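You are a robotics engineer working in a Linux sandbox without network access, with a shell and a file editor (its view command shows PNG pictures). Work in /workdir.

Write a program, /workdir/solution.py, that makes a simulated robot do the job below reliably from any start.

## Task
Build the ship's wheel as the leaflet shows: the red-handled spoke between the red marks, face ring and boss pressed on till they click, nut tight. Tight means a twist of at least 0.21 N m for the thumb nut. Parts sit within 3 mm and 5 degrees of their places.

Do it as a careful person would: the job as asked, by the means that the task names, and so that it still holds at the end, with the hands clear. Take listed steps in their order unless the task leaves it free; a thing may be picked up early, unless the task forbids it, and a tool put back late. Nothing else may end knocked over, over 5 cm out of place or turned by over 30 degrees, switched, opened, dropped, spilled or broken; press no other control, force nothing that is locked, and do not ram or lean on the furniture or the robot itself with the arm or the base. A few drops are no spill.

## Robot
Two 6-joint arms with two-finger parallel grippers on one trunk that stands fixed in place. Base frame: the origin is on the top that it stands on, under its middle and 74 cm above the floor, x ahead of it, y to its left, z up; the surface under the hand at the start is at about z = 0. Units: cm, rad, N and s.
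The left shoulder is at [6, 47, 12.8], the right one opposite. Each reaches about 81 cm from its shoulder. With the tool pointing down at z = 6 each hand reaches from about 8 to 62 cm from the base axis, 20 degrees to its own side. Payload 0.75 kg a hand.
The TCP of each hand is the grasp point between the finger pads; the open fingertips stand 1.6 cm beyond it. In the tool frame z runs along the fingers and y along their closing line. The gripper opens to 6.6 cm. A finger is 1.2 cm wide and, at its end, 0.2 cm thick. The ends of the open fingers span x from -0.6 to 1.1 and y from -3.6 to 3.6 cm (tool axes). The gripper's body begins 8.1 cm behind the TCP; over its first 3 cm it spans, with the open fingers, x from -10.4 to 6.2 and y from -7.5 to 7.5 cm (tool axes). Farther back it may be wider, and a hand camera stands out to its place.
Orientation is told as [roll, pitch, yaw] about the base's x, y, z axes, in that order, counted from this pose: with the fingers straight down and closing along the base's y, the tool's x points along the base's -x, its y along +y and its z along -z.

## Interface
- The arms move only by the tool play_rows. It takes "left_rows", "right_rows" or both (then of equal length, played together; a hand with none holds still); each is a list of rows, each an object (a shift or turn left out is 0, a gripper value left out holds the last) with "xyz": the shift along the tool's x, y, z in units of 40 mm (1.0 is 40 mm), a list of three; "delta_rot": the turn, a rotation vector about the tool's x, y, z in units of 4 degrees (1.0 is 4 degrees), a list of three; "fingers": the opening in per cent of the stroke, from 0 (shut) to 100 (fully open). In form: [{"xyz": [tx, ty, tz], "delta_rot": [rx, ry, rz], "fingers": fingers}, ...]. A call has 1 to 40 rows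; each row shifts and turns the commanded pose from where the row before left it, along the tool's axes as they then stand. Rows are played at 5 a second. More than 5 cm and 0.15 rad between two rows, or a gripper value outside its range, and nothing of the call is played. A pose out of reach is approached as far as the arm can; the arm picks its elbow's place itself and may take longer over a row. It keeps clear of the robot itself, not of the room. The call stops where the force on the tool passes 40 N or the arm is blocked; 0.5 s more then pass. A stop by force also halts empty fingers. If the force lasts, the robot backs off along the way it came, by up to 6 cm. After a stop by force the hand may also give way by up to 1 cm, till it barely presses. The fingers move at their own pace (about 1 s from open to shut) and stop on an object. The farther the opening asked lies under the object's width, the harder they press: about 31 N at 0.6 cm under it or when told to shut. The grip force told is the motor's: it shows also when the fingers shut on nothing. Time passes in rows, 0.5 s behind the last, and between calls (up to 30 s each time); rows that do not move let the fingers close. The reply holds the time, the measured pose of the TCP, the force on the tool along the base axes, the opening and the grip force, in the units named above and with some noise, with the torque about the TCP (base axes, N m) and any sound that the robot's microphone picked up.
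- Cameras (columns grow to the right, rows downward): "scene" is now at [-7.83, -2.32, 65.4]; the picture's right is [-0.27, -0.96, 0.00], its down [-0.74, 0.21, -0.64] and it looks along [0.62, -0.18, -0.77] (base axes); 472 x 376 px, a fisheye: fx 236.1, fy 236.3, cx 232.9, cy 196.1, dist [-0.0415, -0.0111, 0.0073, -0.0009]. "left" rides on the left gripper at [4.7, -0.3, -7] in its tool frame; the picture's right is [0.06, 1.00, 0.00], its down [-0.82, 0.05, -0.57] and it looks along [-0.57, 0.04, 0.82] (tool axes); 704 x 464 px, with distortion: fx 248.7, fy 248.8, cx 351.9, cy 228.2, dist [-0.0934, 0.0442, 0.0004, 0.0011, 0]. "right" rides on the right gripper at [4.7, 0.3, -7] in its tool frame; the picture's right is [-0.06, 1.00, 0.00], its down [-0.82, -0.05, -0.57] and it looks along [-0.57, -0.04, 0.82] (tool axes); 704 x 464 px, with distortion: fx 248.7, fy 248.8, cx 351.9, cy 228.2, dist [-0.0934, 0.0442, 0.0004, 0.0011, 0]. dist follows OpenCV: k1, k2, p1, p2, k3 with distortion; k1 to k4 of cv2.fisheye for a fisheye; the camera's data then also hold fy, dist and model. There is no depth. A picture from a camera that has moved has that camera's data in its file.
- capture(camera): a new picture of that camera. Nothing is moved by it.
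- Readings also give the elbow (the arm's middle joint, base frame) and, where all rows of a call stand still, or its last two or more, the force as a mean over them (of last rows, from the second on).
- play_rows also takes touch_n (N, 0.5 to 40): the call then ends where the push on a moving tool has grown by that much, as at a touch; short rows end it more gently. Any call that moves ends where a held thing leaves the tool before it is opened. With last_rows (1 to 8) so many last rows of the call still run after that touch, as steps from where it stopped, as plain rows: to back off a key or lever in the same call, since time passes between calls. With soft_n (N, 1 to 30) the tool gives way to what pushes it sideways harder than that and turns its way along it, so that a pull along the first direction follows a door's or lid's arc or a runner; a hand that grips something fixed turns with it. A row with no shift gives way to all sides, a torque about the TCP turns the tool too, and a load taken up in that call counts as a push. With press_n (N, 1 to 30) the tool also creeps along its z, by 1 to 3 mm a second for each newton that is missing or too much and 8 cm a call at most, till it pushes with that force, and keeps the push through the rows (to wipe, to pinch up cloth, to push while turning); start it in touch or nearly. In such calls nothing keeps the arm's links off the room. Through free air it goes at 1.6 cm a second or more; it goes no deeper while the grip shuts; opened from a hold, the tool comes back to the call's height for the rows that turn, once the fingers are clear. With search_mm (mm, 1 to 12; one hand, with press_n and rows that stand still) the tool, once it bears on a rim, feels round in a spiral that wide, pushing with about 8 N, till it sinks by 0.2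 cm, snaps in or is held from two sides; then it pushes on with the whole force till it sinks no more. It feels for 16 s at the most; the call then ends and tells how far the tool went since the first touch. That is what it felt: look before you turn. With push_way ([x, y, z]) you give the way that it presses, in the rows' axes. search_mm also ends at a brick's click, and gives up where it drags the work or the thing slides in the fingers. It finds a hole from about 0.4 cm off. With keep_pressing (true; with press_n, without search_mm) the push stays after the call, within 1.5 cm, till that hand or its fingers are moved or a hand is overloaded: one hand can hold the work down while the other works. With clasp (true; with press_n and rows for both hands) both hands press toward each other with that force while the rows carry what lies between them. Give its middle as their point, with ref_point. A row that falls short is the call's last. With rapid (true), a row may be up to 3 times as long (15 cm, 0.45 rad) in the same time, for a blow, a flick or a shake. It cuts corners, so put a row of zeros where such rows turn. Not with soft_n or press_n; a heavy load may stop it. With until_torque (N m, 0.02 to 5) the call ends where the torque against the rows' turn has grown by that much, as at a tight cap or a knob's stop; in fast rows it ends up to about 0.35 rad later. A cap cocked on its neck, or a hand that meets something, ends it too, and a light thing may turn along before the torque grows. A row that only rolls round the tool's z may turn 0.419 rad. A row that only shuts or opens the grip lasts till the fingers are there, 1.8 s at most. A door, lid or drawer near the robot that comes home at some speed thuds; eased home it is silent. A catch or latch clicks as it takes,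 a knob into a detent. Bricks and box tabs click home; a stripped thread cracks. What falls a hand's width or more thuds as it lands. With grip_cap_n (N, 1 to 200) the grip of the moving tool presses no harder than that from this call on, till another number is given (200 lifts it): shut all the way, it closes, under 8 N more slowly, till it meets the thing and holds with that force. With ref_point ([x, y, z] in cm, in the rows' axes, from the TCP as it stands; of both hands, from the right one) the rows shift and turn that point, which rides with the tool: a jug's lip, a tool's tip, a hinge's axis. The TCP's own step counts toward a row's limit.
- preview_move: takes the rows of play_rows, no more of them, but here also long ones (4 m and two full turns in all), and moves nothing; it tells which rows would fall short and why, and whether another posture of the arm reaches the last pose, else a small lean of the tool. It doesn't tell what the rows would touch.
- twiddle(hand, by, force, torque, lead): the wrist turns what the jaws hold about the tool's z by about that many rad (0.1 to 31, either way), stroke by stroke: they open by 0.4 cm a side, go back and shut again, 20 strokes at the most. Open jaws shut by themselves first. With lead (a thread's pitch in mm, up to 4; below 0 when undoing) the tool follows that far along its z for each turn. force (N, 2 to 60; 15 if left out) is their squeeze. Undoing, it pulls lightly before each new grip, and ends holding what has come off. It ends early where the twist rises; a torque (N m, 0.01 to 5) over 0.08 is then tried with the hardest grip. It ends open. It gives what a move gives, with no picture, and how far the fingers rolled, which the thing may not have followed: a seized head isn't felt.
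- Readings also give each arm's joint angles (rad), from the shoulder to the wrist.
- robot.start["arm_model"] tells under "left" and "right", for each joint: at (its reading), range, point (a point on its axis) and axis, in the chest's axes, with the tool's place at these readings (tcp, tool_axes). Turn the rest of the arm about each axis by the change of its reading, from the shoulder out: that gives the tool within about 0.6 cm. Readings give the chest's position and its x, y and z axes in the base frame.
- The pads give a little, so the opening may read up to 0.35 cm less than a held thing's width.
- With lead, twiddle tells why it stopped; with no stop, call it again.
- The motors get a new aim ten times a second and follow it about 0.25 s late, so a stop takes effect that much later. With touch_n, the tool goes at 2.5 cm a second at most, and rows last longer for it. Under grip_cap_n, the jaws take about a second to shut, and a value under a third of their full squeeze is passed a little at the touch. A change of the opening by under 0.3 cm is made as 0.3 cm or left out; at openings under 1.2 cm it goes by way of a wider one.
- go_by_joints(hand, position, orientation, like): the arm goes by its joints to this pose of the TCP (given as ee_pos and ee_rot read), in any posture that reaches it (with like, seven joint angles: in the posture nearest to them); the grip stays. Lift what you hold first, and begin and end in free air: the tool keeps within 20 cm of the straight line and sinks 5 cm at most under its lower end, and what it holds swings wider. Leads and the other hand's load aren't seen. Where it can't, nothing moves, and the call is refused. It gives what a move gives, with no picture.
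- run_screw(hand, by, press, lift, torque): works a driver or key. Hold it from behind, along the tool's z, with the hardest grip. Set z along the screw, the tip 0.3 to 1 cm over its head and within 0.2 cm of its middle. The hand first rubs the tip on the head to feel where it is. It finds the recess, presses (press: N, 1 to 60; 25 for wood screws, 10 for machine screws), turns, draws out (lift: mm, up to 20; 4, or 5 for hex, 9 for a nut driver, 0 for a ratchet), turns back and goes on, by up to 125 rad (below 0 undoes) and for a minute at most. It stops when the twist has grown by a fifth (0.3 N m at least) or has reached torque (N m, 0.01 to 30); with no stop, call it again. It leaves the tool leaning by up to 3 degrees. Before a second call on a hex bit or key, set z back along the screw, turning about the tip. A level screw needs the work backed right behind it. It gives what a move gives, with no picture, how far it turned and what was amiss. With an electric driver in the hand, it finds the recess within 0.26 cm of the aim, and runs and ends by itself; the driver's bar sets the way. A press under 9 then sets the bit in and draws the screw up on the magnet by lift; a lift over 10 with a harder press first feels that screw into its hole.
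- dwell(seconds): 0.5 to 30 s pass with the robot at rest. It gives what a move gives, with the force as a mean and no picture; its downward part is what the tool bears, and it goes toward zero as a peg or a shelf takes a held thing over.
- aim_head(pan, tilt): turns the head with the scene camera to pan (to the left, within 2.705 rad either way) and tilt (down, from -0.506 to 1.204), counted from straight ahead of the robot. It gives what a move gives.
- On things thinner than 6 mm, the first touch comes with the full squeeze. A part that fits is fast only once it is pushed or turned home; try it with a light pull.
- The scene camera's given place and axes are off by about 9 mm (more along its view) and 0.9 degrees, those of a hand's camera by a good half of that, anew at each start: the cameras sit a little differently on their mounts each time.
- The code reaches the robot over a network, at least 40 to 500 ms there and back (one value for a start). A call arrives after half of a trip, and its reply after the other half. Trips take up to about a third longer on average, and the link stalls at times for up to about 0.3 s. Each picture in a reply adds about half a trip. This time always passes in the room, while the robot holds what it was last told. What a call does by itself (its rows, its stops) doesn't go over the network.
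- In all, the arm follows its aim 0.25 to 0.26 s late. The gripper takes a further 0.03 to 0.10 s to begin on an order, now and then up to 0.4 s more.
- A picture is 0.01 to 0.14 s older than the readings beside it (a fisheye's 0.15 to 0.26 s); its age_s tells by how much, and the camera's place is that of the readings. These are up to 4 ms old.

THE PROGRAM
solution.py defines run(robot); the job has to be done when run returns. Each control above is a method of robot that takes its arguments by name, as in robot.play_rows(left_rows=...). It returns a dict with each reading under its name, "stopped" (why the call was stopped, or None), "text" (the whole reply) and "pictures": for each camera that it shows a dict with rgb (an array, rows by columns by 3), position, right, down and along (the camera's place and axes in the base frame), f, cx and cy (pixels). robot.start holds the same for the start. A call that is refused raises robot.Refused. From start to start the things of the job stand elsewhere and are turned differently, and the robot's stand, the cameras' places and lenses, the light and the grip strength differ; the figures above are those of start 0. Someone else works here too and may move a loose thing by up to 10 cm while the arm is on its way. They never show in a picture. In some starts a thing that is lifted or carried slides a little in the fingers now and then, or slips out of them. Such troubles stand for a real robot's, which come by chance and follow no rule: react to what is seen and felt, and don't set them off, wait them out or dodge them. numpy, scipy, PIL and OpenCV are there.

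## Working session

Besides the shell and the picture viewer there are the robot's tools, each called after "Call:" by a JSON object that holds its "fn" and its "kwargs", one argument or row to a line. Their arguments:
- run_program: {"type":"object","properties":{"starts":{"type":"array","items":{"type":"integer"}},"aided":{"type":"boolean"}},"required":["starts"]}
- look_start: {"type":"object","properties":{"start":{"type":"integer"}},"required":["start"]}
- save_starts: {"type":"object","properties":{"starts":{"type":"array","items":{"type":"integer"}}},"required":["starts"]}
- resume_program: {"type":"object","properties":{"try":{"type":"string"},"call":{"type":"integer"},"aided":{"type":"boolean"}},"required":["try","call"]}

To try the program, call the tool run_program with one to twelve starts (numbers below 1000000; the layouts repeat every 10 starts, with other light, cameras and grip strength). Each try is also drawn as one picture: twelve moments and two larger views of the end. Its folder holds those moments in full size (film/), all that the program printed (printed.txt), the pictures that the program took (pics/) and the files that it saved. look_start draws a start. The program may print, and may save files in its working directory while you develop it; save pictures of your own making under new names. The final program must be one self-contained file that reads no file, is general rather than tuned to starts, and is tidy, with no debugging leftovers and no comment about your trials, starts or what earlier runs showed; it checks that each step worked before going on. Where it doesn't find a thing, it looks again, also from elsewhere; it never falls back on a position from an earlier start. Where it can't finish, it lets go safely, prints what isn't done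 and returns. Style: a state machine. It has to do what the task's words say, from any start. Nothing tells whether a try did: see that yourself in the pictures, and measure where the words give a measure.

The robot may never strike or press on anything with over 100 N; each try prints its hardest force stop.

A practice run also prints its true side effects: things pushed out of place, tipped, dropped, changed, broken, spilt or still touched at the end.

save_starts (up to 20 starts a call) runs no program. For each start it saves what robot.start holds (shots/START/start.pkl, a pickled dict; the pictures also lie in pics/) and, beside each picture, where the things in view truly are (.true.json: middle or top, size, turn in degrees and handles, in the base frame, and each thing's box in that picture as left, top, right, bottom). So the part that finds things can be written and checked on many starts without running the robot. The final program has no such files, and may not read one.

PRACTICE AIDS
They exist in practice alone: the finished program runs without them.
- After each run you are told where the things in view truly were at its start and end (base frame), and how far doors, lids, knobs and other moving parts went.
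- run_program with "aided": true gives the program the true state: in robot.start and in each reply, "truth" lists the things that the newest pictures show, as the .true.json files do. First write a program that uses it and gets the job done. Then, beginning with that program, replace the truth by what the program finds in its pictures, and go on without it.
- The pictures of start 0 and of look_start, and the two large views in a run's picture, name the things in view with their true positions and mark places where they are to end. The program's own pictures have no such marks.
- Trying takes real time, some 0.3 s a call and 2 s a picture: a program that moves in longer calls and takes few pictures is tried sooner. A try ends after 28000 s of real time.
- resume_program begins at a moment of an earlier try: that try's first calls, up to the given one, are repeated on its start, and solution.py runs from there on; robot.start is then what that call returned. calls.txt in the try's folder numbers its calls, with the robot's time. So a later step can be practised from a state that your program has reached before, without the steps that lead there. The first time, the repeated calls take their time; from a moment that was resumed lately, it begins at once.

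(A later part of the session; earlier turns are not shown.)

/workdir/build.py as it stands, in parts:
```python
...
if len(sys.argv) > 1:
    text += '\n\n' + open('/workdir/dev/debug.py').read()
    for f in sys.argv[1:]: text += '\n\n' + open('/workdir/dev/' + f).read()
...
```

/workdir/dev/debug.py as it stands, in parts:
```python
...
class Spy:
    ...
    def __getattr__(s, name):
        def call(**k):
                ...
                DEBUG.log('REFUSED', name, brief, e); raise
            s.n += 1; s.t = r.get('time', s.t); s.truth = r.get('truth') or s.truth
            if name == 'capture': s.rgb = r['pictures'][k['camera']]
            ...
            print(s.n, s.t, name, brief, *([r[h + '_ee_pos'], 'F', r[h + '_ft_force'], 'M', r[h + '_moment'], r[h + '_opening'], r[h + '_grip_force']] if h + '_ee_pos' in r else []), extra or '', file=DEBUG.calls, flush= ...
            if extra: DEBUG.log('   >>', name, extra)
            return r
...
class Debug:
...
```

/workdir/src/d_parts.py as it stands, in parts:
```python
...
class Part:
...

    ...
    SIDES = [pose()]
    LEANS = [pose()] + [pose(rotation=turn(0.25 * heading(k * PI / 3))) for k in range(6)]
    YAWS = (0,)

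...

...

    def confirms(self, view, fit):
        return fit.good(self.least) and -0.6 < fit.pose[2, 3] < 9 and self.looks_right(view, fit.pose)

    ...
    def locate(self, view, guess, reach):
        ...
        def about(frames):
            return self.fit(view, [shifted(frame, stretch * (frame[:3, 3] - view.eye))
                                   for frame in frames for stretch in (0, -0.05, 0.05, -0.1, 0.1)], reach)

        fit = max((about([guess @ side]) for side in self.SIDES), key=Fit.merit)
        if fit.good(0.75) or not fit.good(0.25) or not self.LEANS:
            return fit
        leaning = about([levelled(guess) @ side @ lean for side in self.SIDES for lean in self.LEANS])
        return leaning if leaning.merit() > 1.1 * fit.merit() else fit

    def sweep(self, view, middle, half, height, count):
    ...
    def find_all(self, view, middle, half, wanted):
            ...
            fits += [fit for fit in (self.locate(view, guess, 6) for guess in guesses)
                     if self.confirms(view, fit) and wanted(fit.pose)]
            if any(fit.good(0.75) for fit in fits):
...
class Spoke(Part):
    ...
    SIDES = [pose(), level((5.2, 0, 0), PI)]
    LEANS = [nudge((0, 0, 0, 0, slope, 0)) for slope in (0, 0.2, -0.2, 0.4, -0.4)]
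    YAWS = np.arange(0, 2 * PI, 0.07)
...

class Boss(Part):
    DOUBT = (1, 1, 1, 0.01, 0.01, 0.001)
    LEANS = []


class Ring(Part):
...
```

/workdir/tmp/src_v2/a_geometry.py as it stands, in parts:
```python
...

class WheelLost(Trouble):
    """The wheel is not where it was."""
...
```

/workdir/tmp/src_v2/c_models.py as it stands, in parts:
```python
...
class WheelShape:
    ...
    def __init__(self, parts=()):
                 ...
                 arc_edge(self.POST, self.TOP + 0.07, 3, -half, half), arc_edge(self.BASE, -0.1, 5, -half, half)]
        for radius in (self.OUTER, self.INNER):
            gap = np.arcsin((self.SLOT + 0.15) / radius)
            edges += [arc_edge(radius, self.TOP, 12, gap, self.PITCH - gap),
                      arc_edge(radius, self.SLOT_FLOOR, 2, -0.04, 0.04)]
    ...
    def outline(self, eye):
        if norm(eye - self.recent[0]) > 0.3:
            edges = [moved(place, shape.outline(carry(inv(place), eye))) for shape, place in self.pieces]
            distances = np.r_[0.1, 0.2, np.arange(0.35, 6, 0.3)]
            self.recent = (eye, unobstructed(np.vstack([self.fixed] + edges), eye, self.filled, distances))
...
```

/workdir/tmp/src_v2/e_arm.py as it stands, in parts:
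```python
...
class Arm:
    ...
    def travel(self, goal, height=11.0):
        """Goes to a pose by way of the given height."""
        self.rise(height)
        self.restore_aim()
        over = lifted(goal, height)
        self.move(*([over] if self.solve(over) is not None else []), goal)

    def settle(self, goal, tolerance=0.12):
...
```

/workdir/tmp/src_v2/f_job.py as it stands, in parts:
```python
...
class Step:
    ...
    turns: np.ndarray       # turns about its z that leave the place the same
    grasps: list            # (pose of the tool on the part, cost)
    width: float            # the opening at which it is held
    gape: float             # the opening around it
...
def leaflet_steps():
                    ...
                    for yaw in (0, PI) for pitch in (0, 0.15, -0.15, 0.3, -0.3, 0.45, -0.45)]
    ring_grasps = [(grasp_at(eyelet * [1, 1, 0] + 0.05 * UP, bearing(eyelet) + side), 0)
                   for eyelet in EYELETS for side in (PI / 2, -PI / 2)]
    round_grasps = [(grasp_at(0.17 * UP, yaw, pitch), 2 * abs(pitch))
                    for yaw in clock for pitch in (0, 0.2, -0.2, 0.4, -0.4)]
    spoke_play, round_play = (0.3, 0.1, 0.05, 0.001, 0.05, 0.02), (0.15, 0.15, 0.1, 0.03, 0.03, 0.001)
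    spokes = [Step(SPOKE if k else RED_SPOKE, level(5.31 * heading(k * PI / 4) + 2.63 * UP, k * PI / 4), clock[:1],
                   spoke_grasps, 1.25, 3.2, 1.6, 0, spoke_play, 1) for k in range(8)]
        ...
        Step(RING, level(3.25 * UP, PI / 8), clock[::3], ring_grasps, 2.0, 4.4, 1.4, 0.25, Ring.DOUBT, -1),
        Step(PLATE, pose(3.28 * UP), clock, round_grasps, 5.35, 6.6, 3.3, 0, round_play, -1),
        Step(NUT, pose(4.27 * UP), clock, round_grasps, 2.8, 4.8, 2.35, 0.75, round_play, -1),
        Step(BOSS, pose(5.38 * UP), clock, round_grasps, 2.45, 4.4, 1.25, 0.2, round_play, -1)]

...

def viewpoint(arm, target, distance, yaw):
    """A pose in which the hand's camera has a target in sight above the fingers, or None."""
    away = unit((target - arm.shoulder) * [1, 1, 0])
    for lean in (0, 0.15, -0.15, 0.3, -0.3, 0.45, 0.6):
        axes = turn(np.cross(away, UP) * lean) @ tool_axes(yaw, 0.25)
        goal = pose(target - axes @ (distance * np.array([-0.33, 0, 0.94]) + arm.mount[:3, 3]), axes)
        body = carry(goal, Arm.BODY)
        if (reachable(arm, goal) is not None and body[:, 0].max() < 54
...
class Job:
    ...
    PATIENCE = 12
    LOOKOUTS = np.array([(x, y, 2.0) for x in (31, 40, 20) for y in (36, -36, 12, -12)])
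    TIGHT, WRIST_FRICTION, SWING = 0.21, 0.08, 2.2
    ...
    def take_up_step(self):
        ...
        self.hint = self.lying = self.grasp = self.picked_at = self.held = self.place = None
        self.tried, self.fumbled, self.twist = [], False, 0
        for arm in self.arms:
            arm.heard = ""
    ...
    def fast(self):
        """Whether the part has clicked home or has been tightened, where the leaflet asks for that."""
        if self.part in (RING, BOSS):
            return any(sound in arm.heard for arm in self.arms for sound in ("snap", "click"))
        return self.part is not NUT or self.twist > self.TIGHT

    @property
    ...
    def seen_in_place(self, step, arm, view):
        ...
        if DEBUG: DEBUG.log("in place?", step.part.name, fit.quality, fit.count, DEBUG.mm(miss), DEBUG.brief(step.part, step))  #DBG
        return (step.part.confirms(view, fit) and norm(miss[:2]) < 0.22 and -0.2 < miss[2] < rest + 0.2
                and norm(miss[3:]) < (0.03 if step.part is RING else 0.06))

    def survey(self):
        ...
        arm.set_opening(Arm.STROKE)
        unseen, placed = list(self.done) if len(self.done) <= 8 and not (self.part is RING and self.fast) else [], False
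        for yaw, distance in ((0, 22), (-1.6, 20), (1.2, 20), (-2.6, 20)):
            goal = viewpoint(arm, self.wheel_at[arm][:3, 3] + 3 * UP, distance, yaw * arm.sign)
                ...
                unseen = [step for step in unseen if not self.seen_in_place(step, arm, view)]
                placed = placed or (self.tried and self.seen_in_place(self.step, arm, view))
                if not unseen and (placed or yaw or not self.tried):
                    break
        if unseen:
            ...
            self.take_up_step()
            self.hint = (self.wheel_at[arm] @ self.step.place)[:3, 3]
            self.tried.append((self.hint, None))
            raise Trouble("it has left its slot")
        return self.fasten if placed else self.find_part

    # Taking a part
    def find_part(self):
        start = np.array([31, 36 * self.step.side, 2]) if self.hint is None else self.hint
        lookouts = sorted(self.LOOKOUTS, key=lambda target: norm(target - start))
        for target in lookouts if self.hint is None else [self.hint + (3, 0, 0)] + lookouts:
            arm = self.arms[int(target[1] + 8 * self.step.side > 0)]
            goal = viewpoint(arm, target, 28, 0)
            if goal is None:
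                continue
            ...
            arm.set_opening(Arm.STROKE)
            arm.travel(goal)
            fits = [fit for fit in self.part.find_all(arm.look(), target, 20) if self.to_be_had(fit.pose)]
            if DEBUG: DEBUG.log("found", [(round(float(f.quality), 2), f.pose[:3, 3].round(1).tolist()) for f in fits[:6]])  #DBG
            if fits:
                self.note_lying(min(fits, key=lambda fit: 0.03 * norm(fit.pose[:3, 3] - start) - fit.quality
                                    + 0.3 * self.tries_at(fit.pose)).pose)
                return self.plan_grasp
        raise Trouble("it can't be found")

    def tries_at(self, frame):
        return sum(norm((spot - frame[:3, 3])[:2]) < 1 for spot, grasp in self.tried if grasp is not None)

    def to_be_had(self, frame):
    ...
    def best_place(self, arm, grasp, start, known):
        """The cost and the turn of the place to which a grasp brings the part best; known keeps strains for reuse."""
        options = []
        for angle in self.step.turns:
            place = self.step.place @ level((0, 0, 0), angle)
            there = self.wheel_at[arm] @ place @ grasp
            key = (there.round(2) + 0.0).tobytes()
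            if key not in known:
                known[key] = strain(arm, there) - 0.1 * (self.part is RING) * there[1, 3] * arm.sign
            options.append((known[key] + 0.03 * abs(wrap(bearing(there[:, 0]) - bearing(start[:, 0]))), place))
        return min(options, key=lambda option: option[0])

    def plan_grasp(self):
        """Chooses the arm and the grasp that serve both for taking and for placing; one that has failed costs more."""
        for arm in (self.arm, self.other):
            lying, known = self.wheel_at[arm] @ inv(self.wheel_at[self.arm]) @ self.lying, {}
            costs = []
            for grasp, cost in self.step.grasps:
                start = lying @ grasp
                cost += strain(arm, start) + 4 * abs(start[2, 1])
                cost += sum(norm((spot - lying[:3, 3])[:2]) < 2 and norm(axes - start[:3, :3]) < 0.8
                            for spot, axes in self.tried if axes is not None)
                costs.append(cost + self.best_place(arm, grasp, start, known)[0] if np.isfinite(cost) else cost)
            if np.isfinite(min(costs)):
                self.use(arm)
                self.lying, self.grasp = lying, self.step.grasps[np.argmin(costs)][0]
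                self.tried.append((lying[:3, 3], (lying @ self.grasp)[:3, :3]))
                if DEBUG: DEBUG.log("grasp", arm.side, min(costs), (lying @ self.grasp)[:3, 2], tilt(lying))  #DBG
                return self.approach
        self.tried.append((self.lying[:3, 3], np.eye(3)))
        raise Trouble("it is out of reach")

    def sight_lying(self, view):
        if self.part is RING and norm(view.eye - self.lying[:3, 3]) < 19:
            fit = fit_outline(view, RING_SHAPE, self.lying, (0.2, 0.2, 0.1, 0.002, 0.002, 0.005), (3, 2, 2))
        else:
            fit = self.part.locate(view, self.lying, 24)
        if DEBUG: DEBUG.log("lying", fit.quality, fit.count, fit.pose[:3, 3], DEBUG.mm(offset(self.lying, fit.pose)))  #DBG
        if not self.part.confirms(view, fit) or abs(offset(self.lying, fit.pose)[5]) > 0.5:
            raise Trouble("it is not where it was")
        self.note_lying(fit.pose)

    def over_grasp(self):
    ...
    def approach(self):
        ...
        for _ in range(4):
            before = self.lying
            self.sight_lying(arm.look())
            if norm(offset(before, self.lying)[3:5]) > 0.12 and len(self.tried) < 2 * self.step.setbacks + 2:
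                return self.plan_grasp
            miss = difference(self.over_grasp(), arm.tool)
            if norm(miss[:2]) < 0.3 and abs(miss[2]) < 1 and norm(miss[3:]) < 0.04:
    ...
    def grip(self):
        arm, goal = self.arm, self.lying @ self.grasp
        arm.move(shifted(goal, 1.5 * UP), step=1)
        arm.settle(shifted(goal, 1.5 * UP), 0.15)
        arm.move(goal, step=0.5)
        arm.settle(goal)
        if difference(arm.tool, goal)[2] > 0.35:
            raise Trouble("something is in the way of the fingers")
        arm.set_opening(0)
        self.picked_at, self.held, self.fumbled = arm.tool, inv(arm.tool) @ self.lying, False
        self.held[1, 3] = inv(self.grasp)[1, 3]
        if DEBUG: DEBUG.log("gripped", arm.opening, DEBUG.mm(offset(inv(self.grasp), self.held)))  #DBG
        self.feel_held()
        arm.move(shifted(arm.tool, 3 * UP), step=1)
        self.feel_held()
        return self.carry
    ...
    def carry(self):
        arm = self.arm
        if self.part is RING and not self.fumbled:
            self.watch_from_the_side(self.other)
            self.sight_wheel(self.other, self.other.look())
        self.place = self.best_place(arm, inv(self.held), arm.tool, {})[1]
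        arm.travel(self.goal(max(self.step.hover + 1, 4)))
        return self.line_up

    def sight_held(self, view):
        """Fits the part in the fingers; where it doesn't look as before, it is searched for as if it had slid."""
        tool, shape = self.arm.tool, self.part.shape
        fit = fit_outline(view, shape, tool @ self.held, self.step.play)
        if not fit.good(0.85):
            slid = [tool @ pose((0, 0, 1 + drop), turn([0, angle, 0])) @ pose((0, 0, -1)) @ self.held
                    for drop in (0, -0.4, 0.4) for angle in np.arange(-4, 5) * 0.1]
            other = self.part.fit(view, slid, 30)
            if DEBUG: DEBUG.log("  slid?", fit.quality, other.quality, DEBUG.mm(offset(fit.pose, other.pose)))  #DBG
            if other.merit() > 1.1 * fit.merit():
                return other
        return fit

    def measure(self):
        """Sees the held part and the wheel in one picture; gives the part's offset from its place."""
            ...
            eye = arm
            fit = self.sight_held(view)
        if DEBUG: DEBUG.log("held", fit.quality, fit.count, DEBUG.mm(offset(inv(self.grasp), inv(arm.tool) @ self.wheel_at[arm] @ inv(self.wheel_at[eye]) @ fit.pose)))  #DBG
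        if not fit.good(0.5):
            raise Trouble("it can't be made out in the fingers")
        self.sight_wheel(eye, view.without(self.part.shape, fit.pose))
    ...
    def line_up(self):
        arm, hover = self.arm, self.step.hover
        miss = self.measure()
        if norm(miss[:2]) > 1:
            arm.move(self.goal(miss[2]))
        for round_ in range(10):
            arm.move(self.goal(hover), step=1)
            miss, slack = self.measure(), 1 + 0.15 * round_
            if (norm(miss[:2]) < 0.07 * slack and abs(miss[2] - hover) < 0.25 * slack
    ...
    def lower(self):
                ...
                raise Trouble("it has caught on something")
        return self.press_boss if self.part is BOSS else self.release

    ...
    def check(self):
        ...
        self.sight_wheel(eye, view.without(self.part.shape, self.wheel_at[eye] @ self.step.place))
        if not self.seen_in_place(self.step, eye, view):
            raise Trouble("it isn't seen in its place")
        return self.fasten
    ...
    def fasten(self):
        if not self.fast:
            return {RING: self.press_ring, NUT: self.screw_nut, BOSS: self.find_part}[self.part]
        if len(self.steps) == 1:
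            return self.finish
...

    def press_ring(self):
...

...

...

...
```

View /workdir/tmp/m.png

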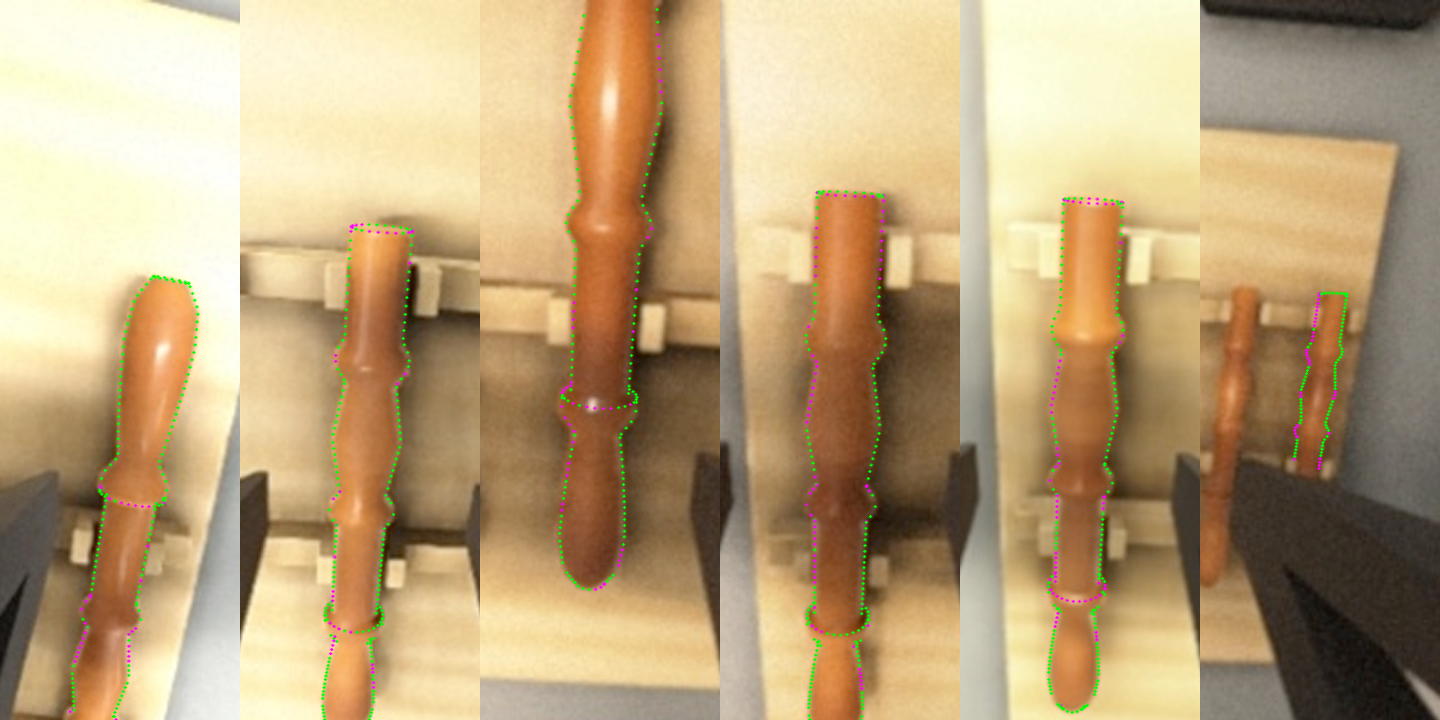

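```bash
cd /workdir; python3 - <<'E'
exec(open('/workdir/dev/sub.py').read())
sub('src/d_parts.py',
('''            return self.fit(view, [shifted(frame, stretch * (frame[:3, 3] - view.eye))
                                   for frame in frames for stretch in (0, -0.05, 0.05, -0.1, 0.1)], reach)

        fit = max((about([guess @ side]) for side in self.SIDES), key=Fit.merit)
        if fit.good(0.75) or not fit.good(0.25) or not self.LEANS:
            return fit
        leaning = about([levelled(guess) @ side @ lean for side in self.SIDES for lean in self.LEANS])
        return leaning if leaning.merit() > 1.1 * fit.merit() else fit
''','''            return self.fit(view, [shifted(frame, farther * unit(frame[:3, 3] - view.eye))
                                   for frame in frames for farther in (0, -0.5, 0.5, -1, 1)], reach)

        fit = max((about([guess @ side]) for side in self.SIDES), key=Fit.merit)
        for frames in ([levelled(fit.pose)], [levelled(guess) @ side @ lean for side in self.SIDES for lean in self.LEANS]):
            if frames and fit.good(0.25) and not fit.good(0.8):
                other = about(frames)
                fit = other if other.merit() > 1.07 * fit.merit() else fit
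        return fit

    def in_fingers(self, view, tool, held, play):
        """Fits the part in the fingers; where it doesn't look as before, it is searched for as if it had slid."""
        fit = fit_outline(view, self.shape, tool @ held, play)
        if fit.good(0.85):
            return fit
        slid = [tool @ pose((0, 0, 1 + drop), turn([0, angle, 0])) @ pose((0, 0, -1)) @ held
                for drop in (0, -0.4, 0.4) for angle in self.SWINGS]
        other = self.fit(view, slid, 30)
        between_fingers = abs((inv(tool) @ other.pose - held)[1, 3]) < 0.3
        if DEBUG: DEBUG.log("  slid?", fit.quality, other.quality, DEBUG.mm(offset(fit.pose, other.pose)))  #DBG
        return other if between_fingers and other.merit() > 1.15 * fit.merit() and other.good() else fit
'''),
('''    LEANS = [pose()] + [pose(rotation=turn(0.25 * heading(k * PI / 3))) for k in range(6)]
''','''    LEANS = [pose(rotation=turn(0.25 * heading(k * PI / 3))) for k in range(6)]
    SWINGS = np.arange(-4, 5) * 0.1
'''),
('''for slope in (0, 0.2, -0.2, 0.4, -0.4)]''','''for slope in (0.2, -0.2, 0.4, -0.4)]'''),
('''class Boss(Part):
    DOUBT = (1, 1, 1, 0.01, 0.01, 0.001)
    LEANS = []
''','''class Boss(Part):
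    """A dome's outline doesn't show how it leans."""
    DOUBT = (1, 1, 1, 0.003, 0.003, 0.001)
    LEANS, SWINGS = [], [0]
'''),
('''    def confirms(self, view, fit):''','''    def shows_colours(self, view, frame):
        return all(len(view.colours(carry(frame, points))) > len(points) / 3 for points, _ in self.probes)

    def confirms(self, view, fit):'''),
('''if self.confirms(view, fit) and wanted(fit.pose)]''','''if self.confirms(view, fit) and self.shows_colours(view, fit.pose) and wanted(fit.pose)]'''),
)
sub('src/c_models.py',
('''        for radius in (self.OUTER, self.INNER):
            gap = np.arcsin((self.SLOT + 0.15) / radius)
''','''        for radius in () if any(shape is RING_SHAPE for shape, _ in parts) else (self.OUTER, self.INNER):
            gap = np.arcsin((self.SLOT + 0.15) / radius)
'''),
('''            edges = [moved(place, shape.outline(carry(inv(place), eye))) for shape, place in self.pieces]
''','''            edges = [moved(place, shape.outline(carry(inv(place), eye))[::3 if shape in (PLATE_SHAPE, NUT_SHAPE) else 1])
                     for shape, place in self.pieces]
'''))
sub('src/e_arm.py',
('''        """Goes to a pose by way of the given height."""
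        self.rise(height)
        self.restore_aim()
        over = lifted(goal, height)
        self.move(*([over] if self.solve(over) is not None else []), goal)
''','''        """Goes to a pose by way of the given height. The hand needs room to turn, so it doesn't turn far out."""
        self.rise(height)
        self.restore_aim()
        now, over = self.tool, lifted(goal, height)
        way = [over]
        if min(now[1, 3] * self.sign, over[1, 3] * self.sign) > 41 and norm(difference(over, now)[3:]) > 0.3:
            way[:0] = [shifted(end, (0, 40 * self.sign - end[1, 3], 0)) for end in (now, over)]
        self.move(*[frame for frame in way if self.solve(frame) is not None], goal)
'''))
sub('src/a_geometry.py',
('''class WheelLost(Trouble):''','''class PartLost(Trouble):
    """The part to be taken is not where it was thought to be."""


class WheelLost(Trouble):'''))
sub('src/f_job.py',
('''    grasps: list            # (pose of the tool on the part, cost)
''','''    grasps: list            # (pose of the tool on the part, cost), each also for the turns
'''),
('''    ring_grasps = [(grasp_at(eyelet * [1, 1, 0] + 0.05 * UP, bearing(eyelet) + side), 0)
                   for eyelet in EYELETS for side in (PI / 2, -PI / 2)]
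    round_grasps = [(grasp_at(0.17 * UP, yaw, pitch), 2 * abs(pitch))
                    for yaw in clock for pitch in (0, 0.2, -0.2, 0.4, -0.4)]
    spoke_play, round_play = (0.3, 0.1, 0.05, 0.001, 0.05, 0.02), (0.15, 0.15, 0.1, 0.03, 0.03, 0.001)
''','''    ring_grasps = [(grasp_at(EYELETS[0] * [1, 1, 0] + 0.05 * UP, yaw), 0) for yaw in (PI / 2, -PI / 2)]
    disc_grasps, boss_grasps = ([(grasp_at(height * UP, 0, pitch), 2 * abs(pitch)) for pitch in (0, 0.2, -0.2, 0.4, -0.4)]
                                for height in (0.17, 0.4))
    spoke_play, disc_play = (0.3, 0.1, 0.05, 0.001, 0.05, 0.02), (0.15, 0.1, 0.1, 0.02, 0.03, 0.001)
    boss_play = (0.15, 0.03, 0.02, 0.001, 0.001, 0.001)
'''),
('''clock, round_grasps, 5.35, 6.6, 3.3, 0, round_play, -1)''','''clock, disc_grasps, 5.35, 6.6, 3.3, 0, disc_play, -1)'''),
('''clock, round_grasps, 2.8, 4.8, 2.35, 0.75, round_play, -1)''','''clock, disc_grasps, 2.8, 4.8, 2.35, 0.75, disc_play, -1)'''),
('''clock, round_grasps, 2.45, 4.4, 1.25, 0.2, round_play, -1)''','''clock, boss_grasps, 2.45, 4.4, 1.25, 0.2, boss_play, -1)'''),
('''def viewpoint(arm, target, distance, yaw):
    """A pose in which the hand's camera has a target in sight above the fingers, or None."""
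''','''def viewpoint(arm, target, distance, yaw, slant=0.34):
    """A pose in which the hand's camera sees a target, at that slant from the fingers' direction; or None."""
'''),
('''        axes = turn(np.cross(away, UP) * lean) @ tool_axes(yaw, 0.25)
        goal = pose(target - axes @ (distance * np.array([-0.33, 0, 0.94]) + arm.mount[:3, 3]), axes)
''','''        axes = turn(np.cross(away, UP) * lean) @ tool_axes(yaw, slant - 0.09)
        goal = pose(target - axes @ (distance * turn([0, -slant, 0]) @ UP + arm.mount[:3, 3]), axes)
'''),
('''for x in (31, 40, 20) for y in (36, -36, 12, -12)])''','''for x in (33, 43, 22) for y in (36, -36, 12, -12)])'''),
('''        self.tried, self.fumbled, self.twist = [], False, 0
''','''        self.tried, self.plans, self.goes, self.twist = [], 0, 0, 0
        self.handled = False
'''),
('''        """Whether the part has clicked home or has been tightened, where the leaflet asks for that."""
        if self.part in (RING, BOSS):
            return any(sound in arm.heard for arm in self.arms for sound in ("snap", "click"))
        return self.part is not NUT or self.twist > self.TIGHT
''','''        """Whether the part has clicked home or has been tightened."""
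        clicked = any(sound in arm.heard for arm in self.arms for sound in ("snap", "click"))
        return self.twist > self.TIGHT or (clicked and self.part in (RING, BOSS))
'''),
('''        return (step.part.confirms(view, fit) and norm(miss[:2]) < 0.22 and -0.2 < miss[2] < rest + 0.2
''','''        return (step.part.confirms(view, fit) and norm(miss[:2]) < 0.25 and -0.7 < miss[2] < rest + 0.35
'''),
('''        unseen, placed = list(self.done) if len(self.done) <= 8 and not (self.part is RING and self.fast) else [], False
''','''        unseen, placed = [] if len(self.done) > 8 or self.fast else list(self.done), self.fast
'''),
('''                placed = placed or (self.tried and self.seen_in_place(self.step, arm, view))
                if not unseen and (placed or yaw or not self.tried):
''','''                placed = placed or (self.handled and self.seen_in_place(self.step, arm, view))
                if not unseen and (placed or yaw or not self.handled):
'''),
('''            self.hint = (self.wheel_at[arm] @ self.step.place)[:3, 3]
            self.tried.append((self.hint, None))
            raise Trouble("it has left its slot")
        return self.fasten if placed else self.find_part
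''','''            self.hint, self.handled = (self.wheel_at[arm] @ self.step.place)[:3, 3], True
            raise Trouble("it has left its slot")
        return self.fasten if placed else self.find_part
'''),
('''        start = np.array([31, 36 * self.step.side, 2]) if self.hint is None else self.hint
        lookouts = sorted(self.LOOKOUTS, key=lambda target: norm(target - start))
        for target in lookouts if self.hint is None else [self.hint + (3, 0, 0)] + lookouts:
            arm = self.arms[int(target[1] + 8 * self.step.side > 0)]
            goal = viewpoint(arm, target, 28, 0)
''','''        start = self.LOOKOUTS[int(self.step.side < 0)] if self.hint is None else self.hint
        lookouts = sorted(self.LOOKOUTS, key=lambda target: norm(target - start))
        for target in lookouts if self.hint is None else [np.clip(start, (18, -44, 2), (46, 44, 2))] + lookouts:
            arm = self.arms[int(target[1] + 8 * self.step.side > 0)]
            goal = viewpoint(arm, target, 30, 0, 0.2)
'''),
('''            fits = [fit for fit in self.part.find_all(arm.look(), target, 20) if self.to_be_had(fit.pose)]
''','''            fits = self.part.find_all(arm.look(), target, 20, self.to_be_had)
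'''),
('''                self.note_lying(min(fits, key=lambda fit: 0.03 * norm(fit.pose[:3, 3] - start) - fit.quality
                                    + 0.3 * self.tries_at(fit.pose)).pose)
                return self.plan_grasp
        raise Trouble("it can't be found")

    def tries_at(self, frame):
        return sum(norm((spot - frame[:3, 3])[:2]) < 1 for spot, grasp in self.tried if grasp is not None)
''','''                self.note_lying(max(fits, key=lambda fit: fit.merit() / (1 + len(self.tries_at(fit.pose)))).pose)
                self.plans = 0
                return self.plan_grasp
        raise Trouble("it can't be found")

    def tries_at(self, frame):
        """The tool's axes in the tries that have failed with the part lying there."""
        return [axes for spot, axes in self.tried if norm((spot - frame[:3, 3])[:2]) < 2]
'''),
('''            costs = []
            for grasp, cost in self.step.grasps:
                start = lying @ grasp
                cost += strain(arm, start) + 4 * abs(start[2, 1])
                cost += sum(norm((spot - lying[:3, 3])[:2]) < 2 and norm(axes - start[:3, :3]) < 0.8
                            for spot, axes in self.tried if axes is not None)
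                costs.append(cost + self.best_place(arm, grasp, start, known)[0] if np.isfinite(cost) else cost)
            if np.isfinite(min(costs)):
                self.use(arm)
                self.lying, self.grasp = lying, self.step.grasps[np.argmin(costs)][0]
                self.tried.append((lying[:3, 3], (lying @ self.grasp)[:3, :3]))
                if DEBUG: DEBUG.log("grasp", arm.side, min(costs), (lying @ self.grasp)[:3, 2], tilt(lying))  #DBG
                return self.approach
        self.tried.append((self.lying[:3, 3], np.eye(3)))
        raise Trouble("it is out of reach")
''','''            options = []
            for turned in (lying @ level((0, 0, 0), angle) for angle in self.step.turns):
                for grasp, cost in self.step.grasps:
                    start = turned @ grasp
                    cost += strain(arm, start) + 4 * abs(start[2, 1])
                    cost += 0.7 * sum(norm(axes - start[:3, :3]) < 0.8 for axes in self.tries_at(lying))
                    if np.isfinite(cost):
                        options.append((cost + self.best_place(arm, grasp, start, known)[0], turned, grasp))
            cost, turned, grasp = min(options, key=lambda option: option[0], default=(np.inf, None, None))
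            if np.isfinite(cost):
                self.use(arm)
                self.lying, self.grasp, self.plans = turned, grasp, self.plans + 1
                if DEBUG: DEBUG.log("grasp", arm.side, cost, (turned @ grasp)[:3, 2], tilt(lying))  #DBG
                return self.approach
        self.tried.append((self.lying[:3, 3], np.eye(3)))
        raise PartLost("it is out of reach")
'''),
('''    def sight_lying(self, view):
        if self.part is RING and norm(view.eye - self.lying[:3, 3]) < 19:
            fit = fit_outline(view, RING_SHAPE, self.lying, (0.2, 0.2, 0.1, 0.002, 0.002, 0.005), (3, 2, 2))
        else:
            fit = self.part.locate(view, self.lying, 24)
        if DEBUG: DEBUG.log("lying", fit.quality, fit.count, fit.pose[:3, 3], DEBUG.mm(offset(self.lying, fit.pose)))  #DBG
        if not self.part.confirms(view, fit) or abs(offset(self.lying, fit.pose)[5]) > 0.5:
            raise Trouble("it is not where it was")
        self.note_lying(fit.pose)
''','''    def note_try(self):
        self.tried.append((self.lying[:3, 3], (self.lying @ self.grasp)[:3, :3]))

    def sight_lying(self):
        """Brings the pose of the part to be taken up to date; tells whether the grasp as planned still suits it."""
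        view, part, before = self.arm.look(), self.part, self.lying
        if part is RING and norm(view.eye - before[:3, 3]) < 19:
            fit = fit_outline(view, RING_SHAPE, before, (0.2, 0.2, 0.1, 0.002, 0.002, 0.005), (3, 2, 2))
        else:
            fit = part.locate(view, before, 24)
        if DEBUG: DEBUG.log("lying", fit.quality, fit.count, fit.pose[:3, 3], DEBUG.mm(offset(self.lying, fit.pose)))  #DBG
        fits = [fit] if part.confirms(view, fit) and self.to_be_had(fit.pose) else []
        if not fits or not fit.good(0.7):
            fits += part.find_all(view, before[:3, 3], 12, self.to_be_had)
            if DEBUG: DEBUG.log("  about", [(round(float(f.quality), 2), f.pose[:3, 3].round(1).tolist()) for f in fits[:6]])  #DBG
        if not fits or self.plans > 4:
            self.note_try()
            raise PartLost("it is not where it was")
        self.note_lying(max(fits, key=lambda one: one.merit() * (1.05 if one is fit else 1)).pose)
        change = offset(before, self.lying)
        return norm(change[:3]) < 3 and norm(change[3:]) < 0.12
'''),
('''                arm.travel(goal)
                self.sight_lying(arm.look())
''','''                arm.travel(goal)
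                if not self.sight_lying():
                    return self.plan_grasp
'''),
('''            before = self.lying
            self.sight_lying(arm.look())
            if norm(offset(before, self.lying)[3:5]) > 0.12 and len(self.tried) < 2 * self.step.setbacks + 2:
                return self.plan_grasp
''','''            if not self.sight_lying():
                return self.plan_grasp
'''),
('''        arm, goal = self.arm, self.lying @ self.grasp
        arm.move(shifted(goal, 1.5 * UP), step=1)
        arm.settle(shifted(goal, 1.5 * UP), 0.15)
        arm.move(goal, step=0.5)
        arm.settle(goal)
        if difference(arm.tool, goal)[2] > 0.35:
            raise Trouble("something is in the way of the fingers")
        arm.set_opening(0)
        self.picked_at, self.held, self.fumbled = arm.tool, inv(arm.tool) @ self.lying, False
''','''        arm, goal = self.arm, self.lying @ self.grasp
        self.note_try()
        self.handled = True
        for _ in range(3):
            arm.move(shifted(goal, 2.1 * UP), shifted(goal, 1.6 * UP), step=0.8)
            if norm(difference(shifted(goal, 1.6 * UP), arm.tool)[:3]) < 0.2:
                break
        arm.move(goal, step=0.5, free=False)
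        arm.ease()
        if difference(arm.tool, goal)[2] > 0.4:
            raise Trouble("something is in the way of the fingers")
        arm.set_opening(0)
        self.picked_at, self.held, self.goes = arm.tool, inv(arm.tool) @ self.lying, 0
'''),
('''        if self.part is RING and not self.fumbled:''','''        if self.part is RING and not self.goes:'''),
('''        self.place = self.best_place(arm, inv(self.held), arm.tool, {})[1]
''','''        self.place, self.goes = self.best_place(arm, inv(self.held), arm.tool, {})[1], self.goes + 1
'''),
('''    def sight_held(self, view):
        """Fits the part in the fingers; where it doesn't look as before, it is searched for as if it had slid."""
        tool, shape = self.arm.tool, self.part.shape
        fit = fit_outline(view, shape, tool @ self.held, self.step.play)
        if not fit.good(0.85):
            slid = [tool @ pose((0, 0, 1 + drop), turn([0, angle, 0])) @ pose((0, 0, -1)) @ self.held
                    for drop in (0, -0.4, 0.4) for angle in np.arange(-4, 5) * 0.1]
            other = self.part.fit(view, slid, 30)
            if DEBUG: DEBUG.log("  slid?", fit.quality, other.quality, DEBUG.mm(offset(fit.pose, other.pose)))  #DBG
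            if other.merit() > 1.1 * fit.merit():
                return other
        return fit

''',''),
('''            fit = self.sight_held(view)
''','''            fit = self.part.in_fingers(view, arm.tool, self.held, self.step.play)
'''),
('''        if not fit.good(0.5):
            raise Trouble("it can't be made out in the fingers")''','''        if not fit.good(0.4 if self.part is BOSS else 0.5):
            raise Trouble("it can't be made out in the fingers")'''),
('''        arm, hover = self.arm, self.step.hover
        miss = self.measure()
''','''        """Each correction ends with a way down, so that the arm learns the leads that it needs for lowering."""
        arm, hover = self.arm, self.step.hover
        miss = self.measure()
'''),
('''            arm.move(self.goal(hover), step=1)
''','''            arm.move(self.goal(hover + 0.6), self.goal(hover), step=0.5 if round_ else 0.8)
'''),
('''        if not self.fast:
            return {RING: self.press_ring, NUT: self.screw_nut, BOSS: self.find_part}[self.part]
''','''        ways = {RING: self.press_ring, NUT: self.screw_nut, BOSS: self.find_part if self.pressed else self.press_loose_boss}
        if self.part in ways and not self.fast:
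            return ways[self.part]
'''),
('''        self.handled = False
''','''        self.handled = self.pressed = False
'''),
('''        if not self.seen_in_place(self.step, eye, view):
            raise''','''        if not self.seen_in_place(self.step, eye, view) and not self.fast:
            raise'''),
('''    def press_boss(self):
        for force in (6, 12, 18, 24):
            clicked = self.fast
            self.arm.push(force)
            if DEBUG: DEBUG.log("press", force, self.fast, self.arm.tool[:3, 3], self.arm.reply[self.arm.side + "_ft_force"])  #DBG
            if clicked:
                break
        if not self.fast:
            raise Trouble("it doesn't click")
        return self.release
''','''    def press_held_boss(self):
        self.press([self.arm], (6, 11, 16))
        self.pressed = False
        return self.release

    def press_loose_boss(self):
        """Out of the fingers the boss can right itself on the stud; their shut tips press it home."""
        arm, self.pressed = self.arm, True
        top = carry(self.wheel_at[arm] @ self.step.place, (BOSS_SHAPE.height + self.step.rest) * UP)
        yaw = bearing(top - arm.shoulder)
        self.set_down_on(arm, min((grasp_at(top, yaw, pitch) for pitch in (0, -0.2, -0.4)),
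                                  key=lambda goal: strain(arm, goal) + tilt(goal @ pose(rotation=DOWNWARD))))
        self.press([arm], (8, 14, 20, 26))
        arm.rise(11.5)
        if not self.fast:
            raise Trouble("it doesn't click")
        return self.check
'''),
('''return self.press_boss if self.part''','''return self.press_held_boss if self.part'''),
('''    def press_ring(self):
''','''    @staticmethod
    def set_down_on(arm, goal):
        arm.set_opening(0)
        arm.travel(shifted(goal, 1.6 * UP))
        for _ in range(2):
            arm.move(shifted(goal, 1.5 * UP), shifted(goal, 0.9 * UP), step=0.5)
        arm.move(shifted(goal, -0.1 * UP), step=0.5, free=False)

    def press(self, arms, forces):
        """Pushes harder and harder, up to one stage beyond the click."""
        for force in forces:
            clicked = self.fast
            play({arm: arm.rows_to_push(force, 5) + STILL for arm in arms})
            if DEBUG: DEBUG.log("press", force, self.fast, [(arm.tool[:3, 3], arm.reply[arm.side + "_ft_force"]) for arm in arms])  #DBG
            if clicked:
                break
        play({arm: arm.rows_to_push(0, 5) for arm in arms})

    def press_ring(self):
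'''),
('''            goal = pose(spot, turn(0.2 * np.cross(UP, outward))) @ grasp_at(0 * UP, bearing(across) - PI / 2)
            arm.set_opening(0)
            arm.travel(shifted(goal, UP))
            arm.settle(shifted(goal, UP))
            arm.move(shifted(goal, -0.1 * UP), step=0.5, free=False)
        for force in (10, 16, 22, 28):
            clicked = self.fast
            play({arm: arm.rows_to_push(force, 5) + STILL for arm in self.arms})
            if DEBUG: DEBUG.log("press", force, self.fast, [(arm.tool[:3, 3], arm.reply[arm.side + "_ft_force"]) for arm in self.arms])  #DBG
            if clicked:
                break
        play({arm: arm.rows_to_push(0, 5) for arm in self.arms})
''','''            leaning = pose(spot, turn(0.2 * np.cross(UP, outward)))
            self.set_down_on(arm, leaning @ grasp_at(0 * UP, bearing(across) - PI / 2))
        self.press(self.arms, (10, 16, 22, 28))
'''),
('''        """A part that is still held gets a second go and is then put back. Else the hands let go and look anew."""
        self.arm.ease()
        if self.holding and not (self.part is BOSS and self.fast):
            second_go = not self.fumbled and not isinstance(self.trouble, WheelLost)
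            self.fumbled = True
            if second_go:
                return self.carry
''','''        """A part that is still held gets further goes and is then put back. Else the hands let go and look anew."""
        if isinstance(self.trouble, PartLost):
            return self.find_part
        self.arm.ease()
        if self.holding and not self.fast:
            if self.goes < 3 and not isinstance(self.trouble, WheelLost):
                return self.carry
'''),
('''[not self.holding or self.fast and self.part is BOSS:]''','''[not self.holding or self.fast:]'''),
('''        self.hint = self.lying[:3, 3]

    def free_hands''','''        self.hint, self.handled = self.lying[:3, 3], False

    def free_hands'''),
)
sub('dev/debug.py',
("s.n += 1; s.t = r.get('time', s.t); s.truth = r.get('truth') or s.truth","s.n += 1; s.t = r.get('time', s.t); s.truth = r.get('truth') or s.truth"),
("if extra: DEBUG.log('   >>', name, extra)","extra.pop('stops so far', None)\n            if extra: DEBUG.log('   >>', name, str(extra)[:300])"))
E
python3 build.py full.py; export OMP_NUM_THREADS=1 OPENBLAS_NUM_THREADS=1; (python3 dev/bench_find.py 014_26 > tmp/b1.txt &  python3 dev/bench_find.py 014_25 014_27 > tmp/b2.txt; wait); cat tmp/b1.txt tmp/b2.txt | cut -c1-150
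```

```text
1759 lines
014_26 15 far 4.4s 8 67/230 z-0.6 t1 | 72/231 z-2.2 t8 | 66/230 z-0.6 t0
014_26 26 far 8.9s 7 64/231 z-0.2 t0 | 66/231 z-0.4 t0 | 74/231 z-0.3 t0 | 74/185 z-0.4 t0 | 63/231 z-0.3 t0 | 68/231 z-0.6 t2 | 74/231 z-0.4 t0 | 74/
014_26 38 far 3.5s 6 62/232 z-0.1 t1 | 69/230 z-0.3 t0 | 78/181 z-0.3 t0 | 58/196 z-1.4 t0
014_26 49 far 3.0s 5 64/233 z-0.2 t1 | 80/188 z-0.6 t1 | BAD 68/198 [ 4.8 -0.3 -1.2  0.3  0.  -3.1]
014_26 57 far 9.9s 4 73/195 z-0.5 t0 | BAD 59/192 [ 4.8 -0.3 -1.2  0.3  0.  -3.1] | 73/195 z-0.5 t0 | 63/184 z-1.2 t0 | 70/196 z-0.1 t1
014_26 68 far 8.2s 3 BAD 55/194 [ 4.7 -0.2 -0.9  0.   0.  -3.1] | 57/182 z-1.7 t0
014_26 73 far 2.9s 3 86/231 z-0.4 t0 | 79/228 z-0.4 t1
014_26 82 far 5.9s 2 
014_26 89 far 1.3s 2 77/230 z-0.8 t4
014_26 98 far 5.3s 1 
014_26 104 far 2.1s 1 
014_26 105 far 5.9s 1 
014_26 106 far 3.9s 1 73/213 z-0.5 t0 | 59/233 z-2.1 t0 | 71/214 z-0.3 t1
014_26 16 close 3.2s 8 78/233 z+0.2 t1
014_26 27 close 2.6s 7 77/231 z+0.1 t0
014_26 30 close 3.2s 7 77/231 z+0.1 t0
014_26 51 close 2.6s 5 80/236 z+0.1 t0
014_26 69 close 1.7s 3 78/174 z+0.1 t0
014_26 84 close 1.0s 2 
014_26 91 close 0.8s 2 81/237 z+0.2 t0
014_26 108 close 3.2s 1 70/235 z+0.1 t0 | 63/237 z-0.4 t0 | 70/235 z+0.0 t0
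014_25 15 far 5.5s 8 68/238 z-0.9 t2 | 68/238 z-0.9 t1 | 68/238 z-0.9 t2
014_25 19 far 1.9s 8 86/231 z-0.5 t0
014_25 27 far 2.4s 7 85/239 z-0.3 t0 | 82/238 z-0.8 t2 | 74/239 z-1.0 t3 | 68/239 z-0.2 t1
014_25 35 far 2.5s 6 84/239 z-0.3 t0 | 78/238 z-0.3 t0 | 67/239 z-0.2 t1
014_25 46 far 2.7s 5 82/239 z-0.2 t1 | 76/238 z-0.1 t1
014_25 55 far 1.8s 4 82/239 z-0.3 t0
014_25 63 far 7.5s 3 
014_25 68 far 3.9s 3 61/198 z-0.6 t0 | 63/196 z-0.8 t2
014_25 69 far 6.9s 3 74/230 z-2.4 t1
014_25 76 far 7.0s 2 
014_25 77 far 4.2s 2 
014_25 83 far 1.0s 2 90/231 z-0.3 t1
014_25 93 far 5.4s 1 
014_25 103 far 3.1s 1 
014_25 111 far 4.7s 1 
014_25 112 far 4.2s 1 
014_25 122 far 4.4s 1 
014_25 123 far 3.4s 1 
014_25 16 close 2.4s 8 83/232 z-0.1 t0
014_25 29 close 2.7s 7 82/231 z+0.2 t1 | 58/151 z+0.2 t8
014_25 38 close 1.9s 6 87/231 z-0.1 t0
014_25 56 close 1.5s 4 91/237 z-0.0 t0 | 85/143 z+0.0 t1
014_25 78 close 0.7s 2 83/231 z+0.2 t1
014_25 86 close 2.6s 2 
014_25 104 close 6.3s 0 
014_25 125 close 0.6s 1 90/236 z-0.1 t0
014_27 15 far 0.8s 8 81/231 z-0.6 t1
014_27 23 far 2.5s 7 80/231 z-0.4 t0 | 78/232 z-0.5 t0 | 68/231 z-0.5 t0 | 76/230 z-0.5 t0
014_27 30 far 3.2s 6 84/232 z-0.6 t0 | 77/231 z-0.5 t0 | 75/230 z-0.6 t0 | 78/232 z-0.5 t0
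014_27 39 far 2.3s 5 86/231 z-0.5 t1 | 80/230 z-0.5 t0 | 78/232 z-0.5 t0
014_27 47 far 2.9s 4 81/230 z-0.5 t0 | 77/232 z-0.5 t0
014_27 56 far 1.4s 3 80/230 z-0.5 t0
014_27 67 far 1.1s 2 82/230 z-0.5 t1
014_27 72 far 1.2s 2 90/231 z-0.5 t0
014_27 81 far 0.8s 1 82/187 z-0.4 t0
014_27 16 close 2.5s 8 86/234 z+0.2 t1
014_27 31 close 2.4s 6 83/236 z+0.0 t1
014_27 49 close 2.0s 4 83/236 z+0.1 t1
014_27 68 close 0.9s 2 84/230 z-0.1 t1
014_27 82 close 1.0s 1 78/236 z+0.2 t1
```

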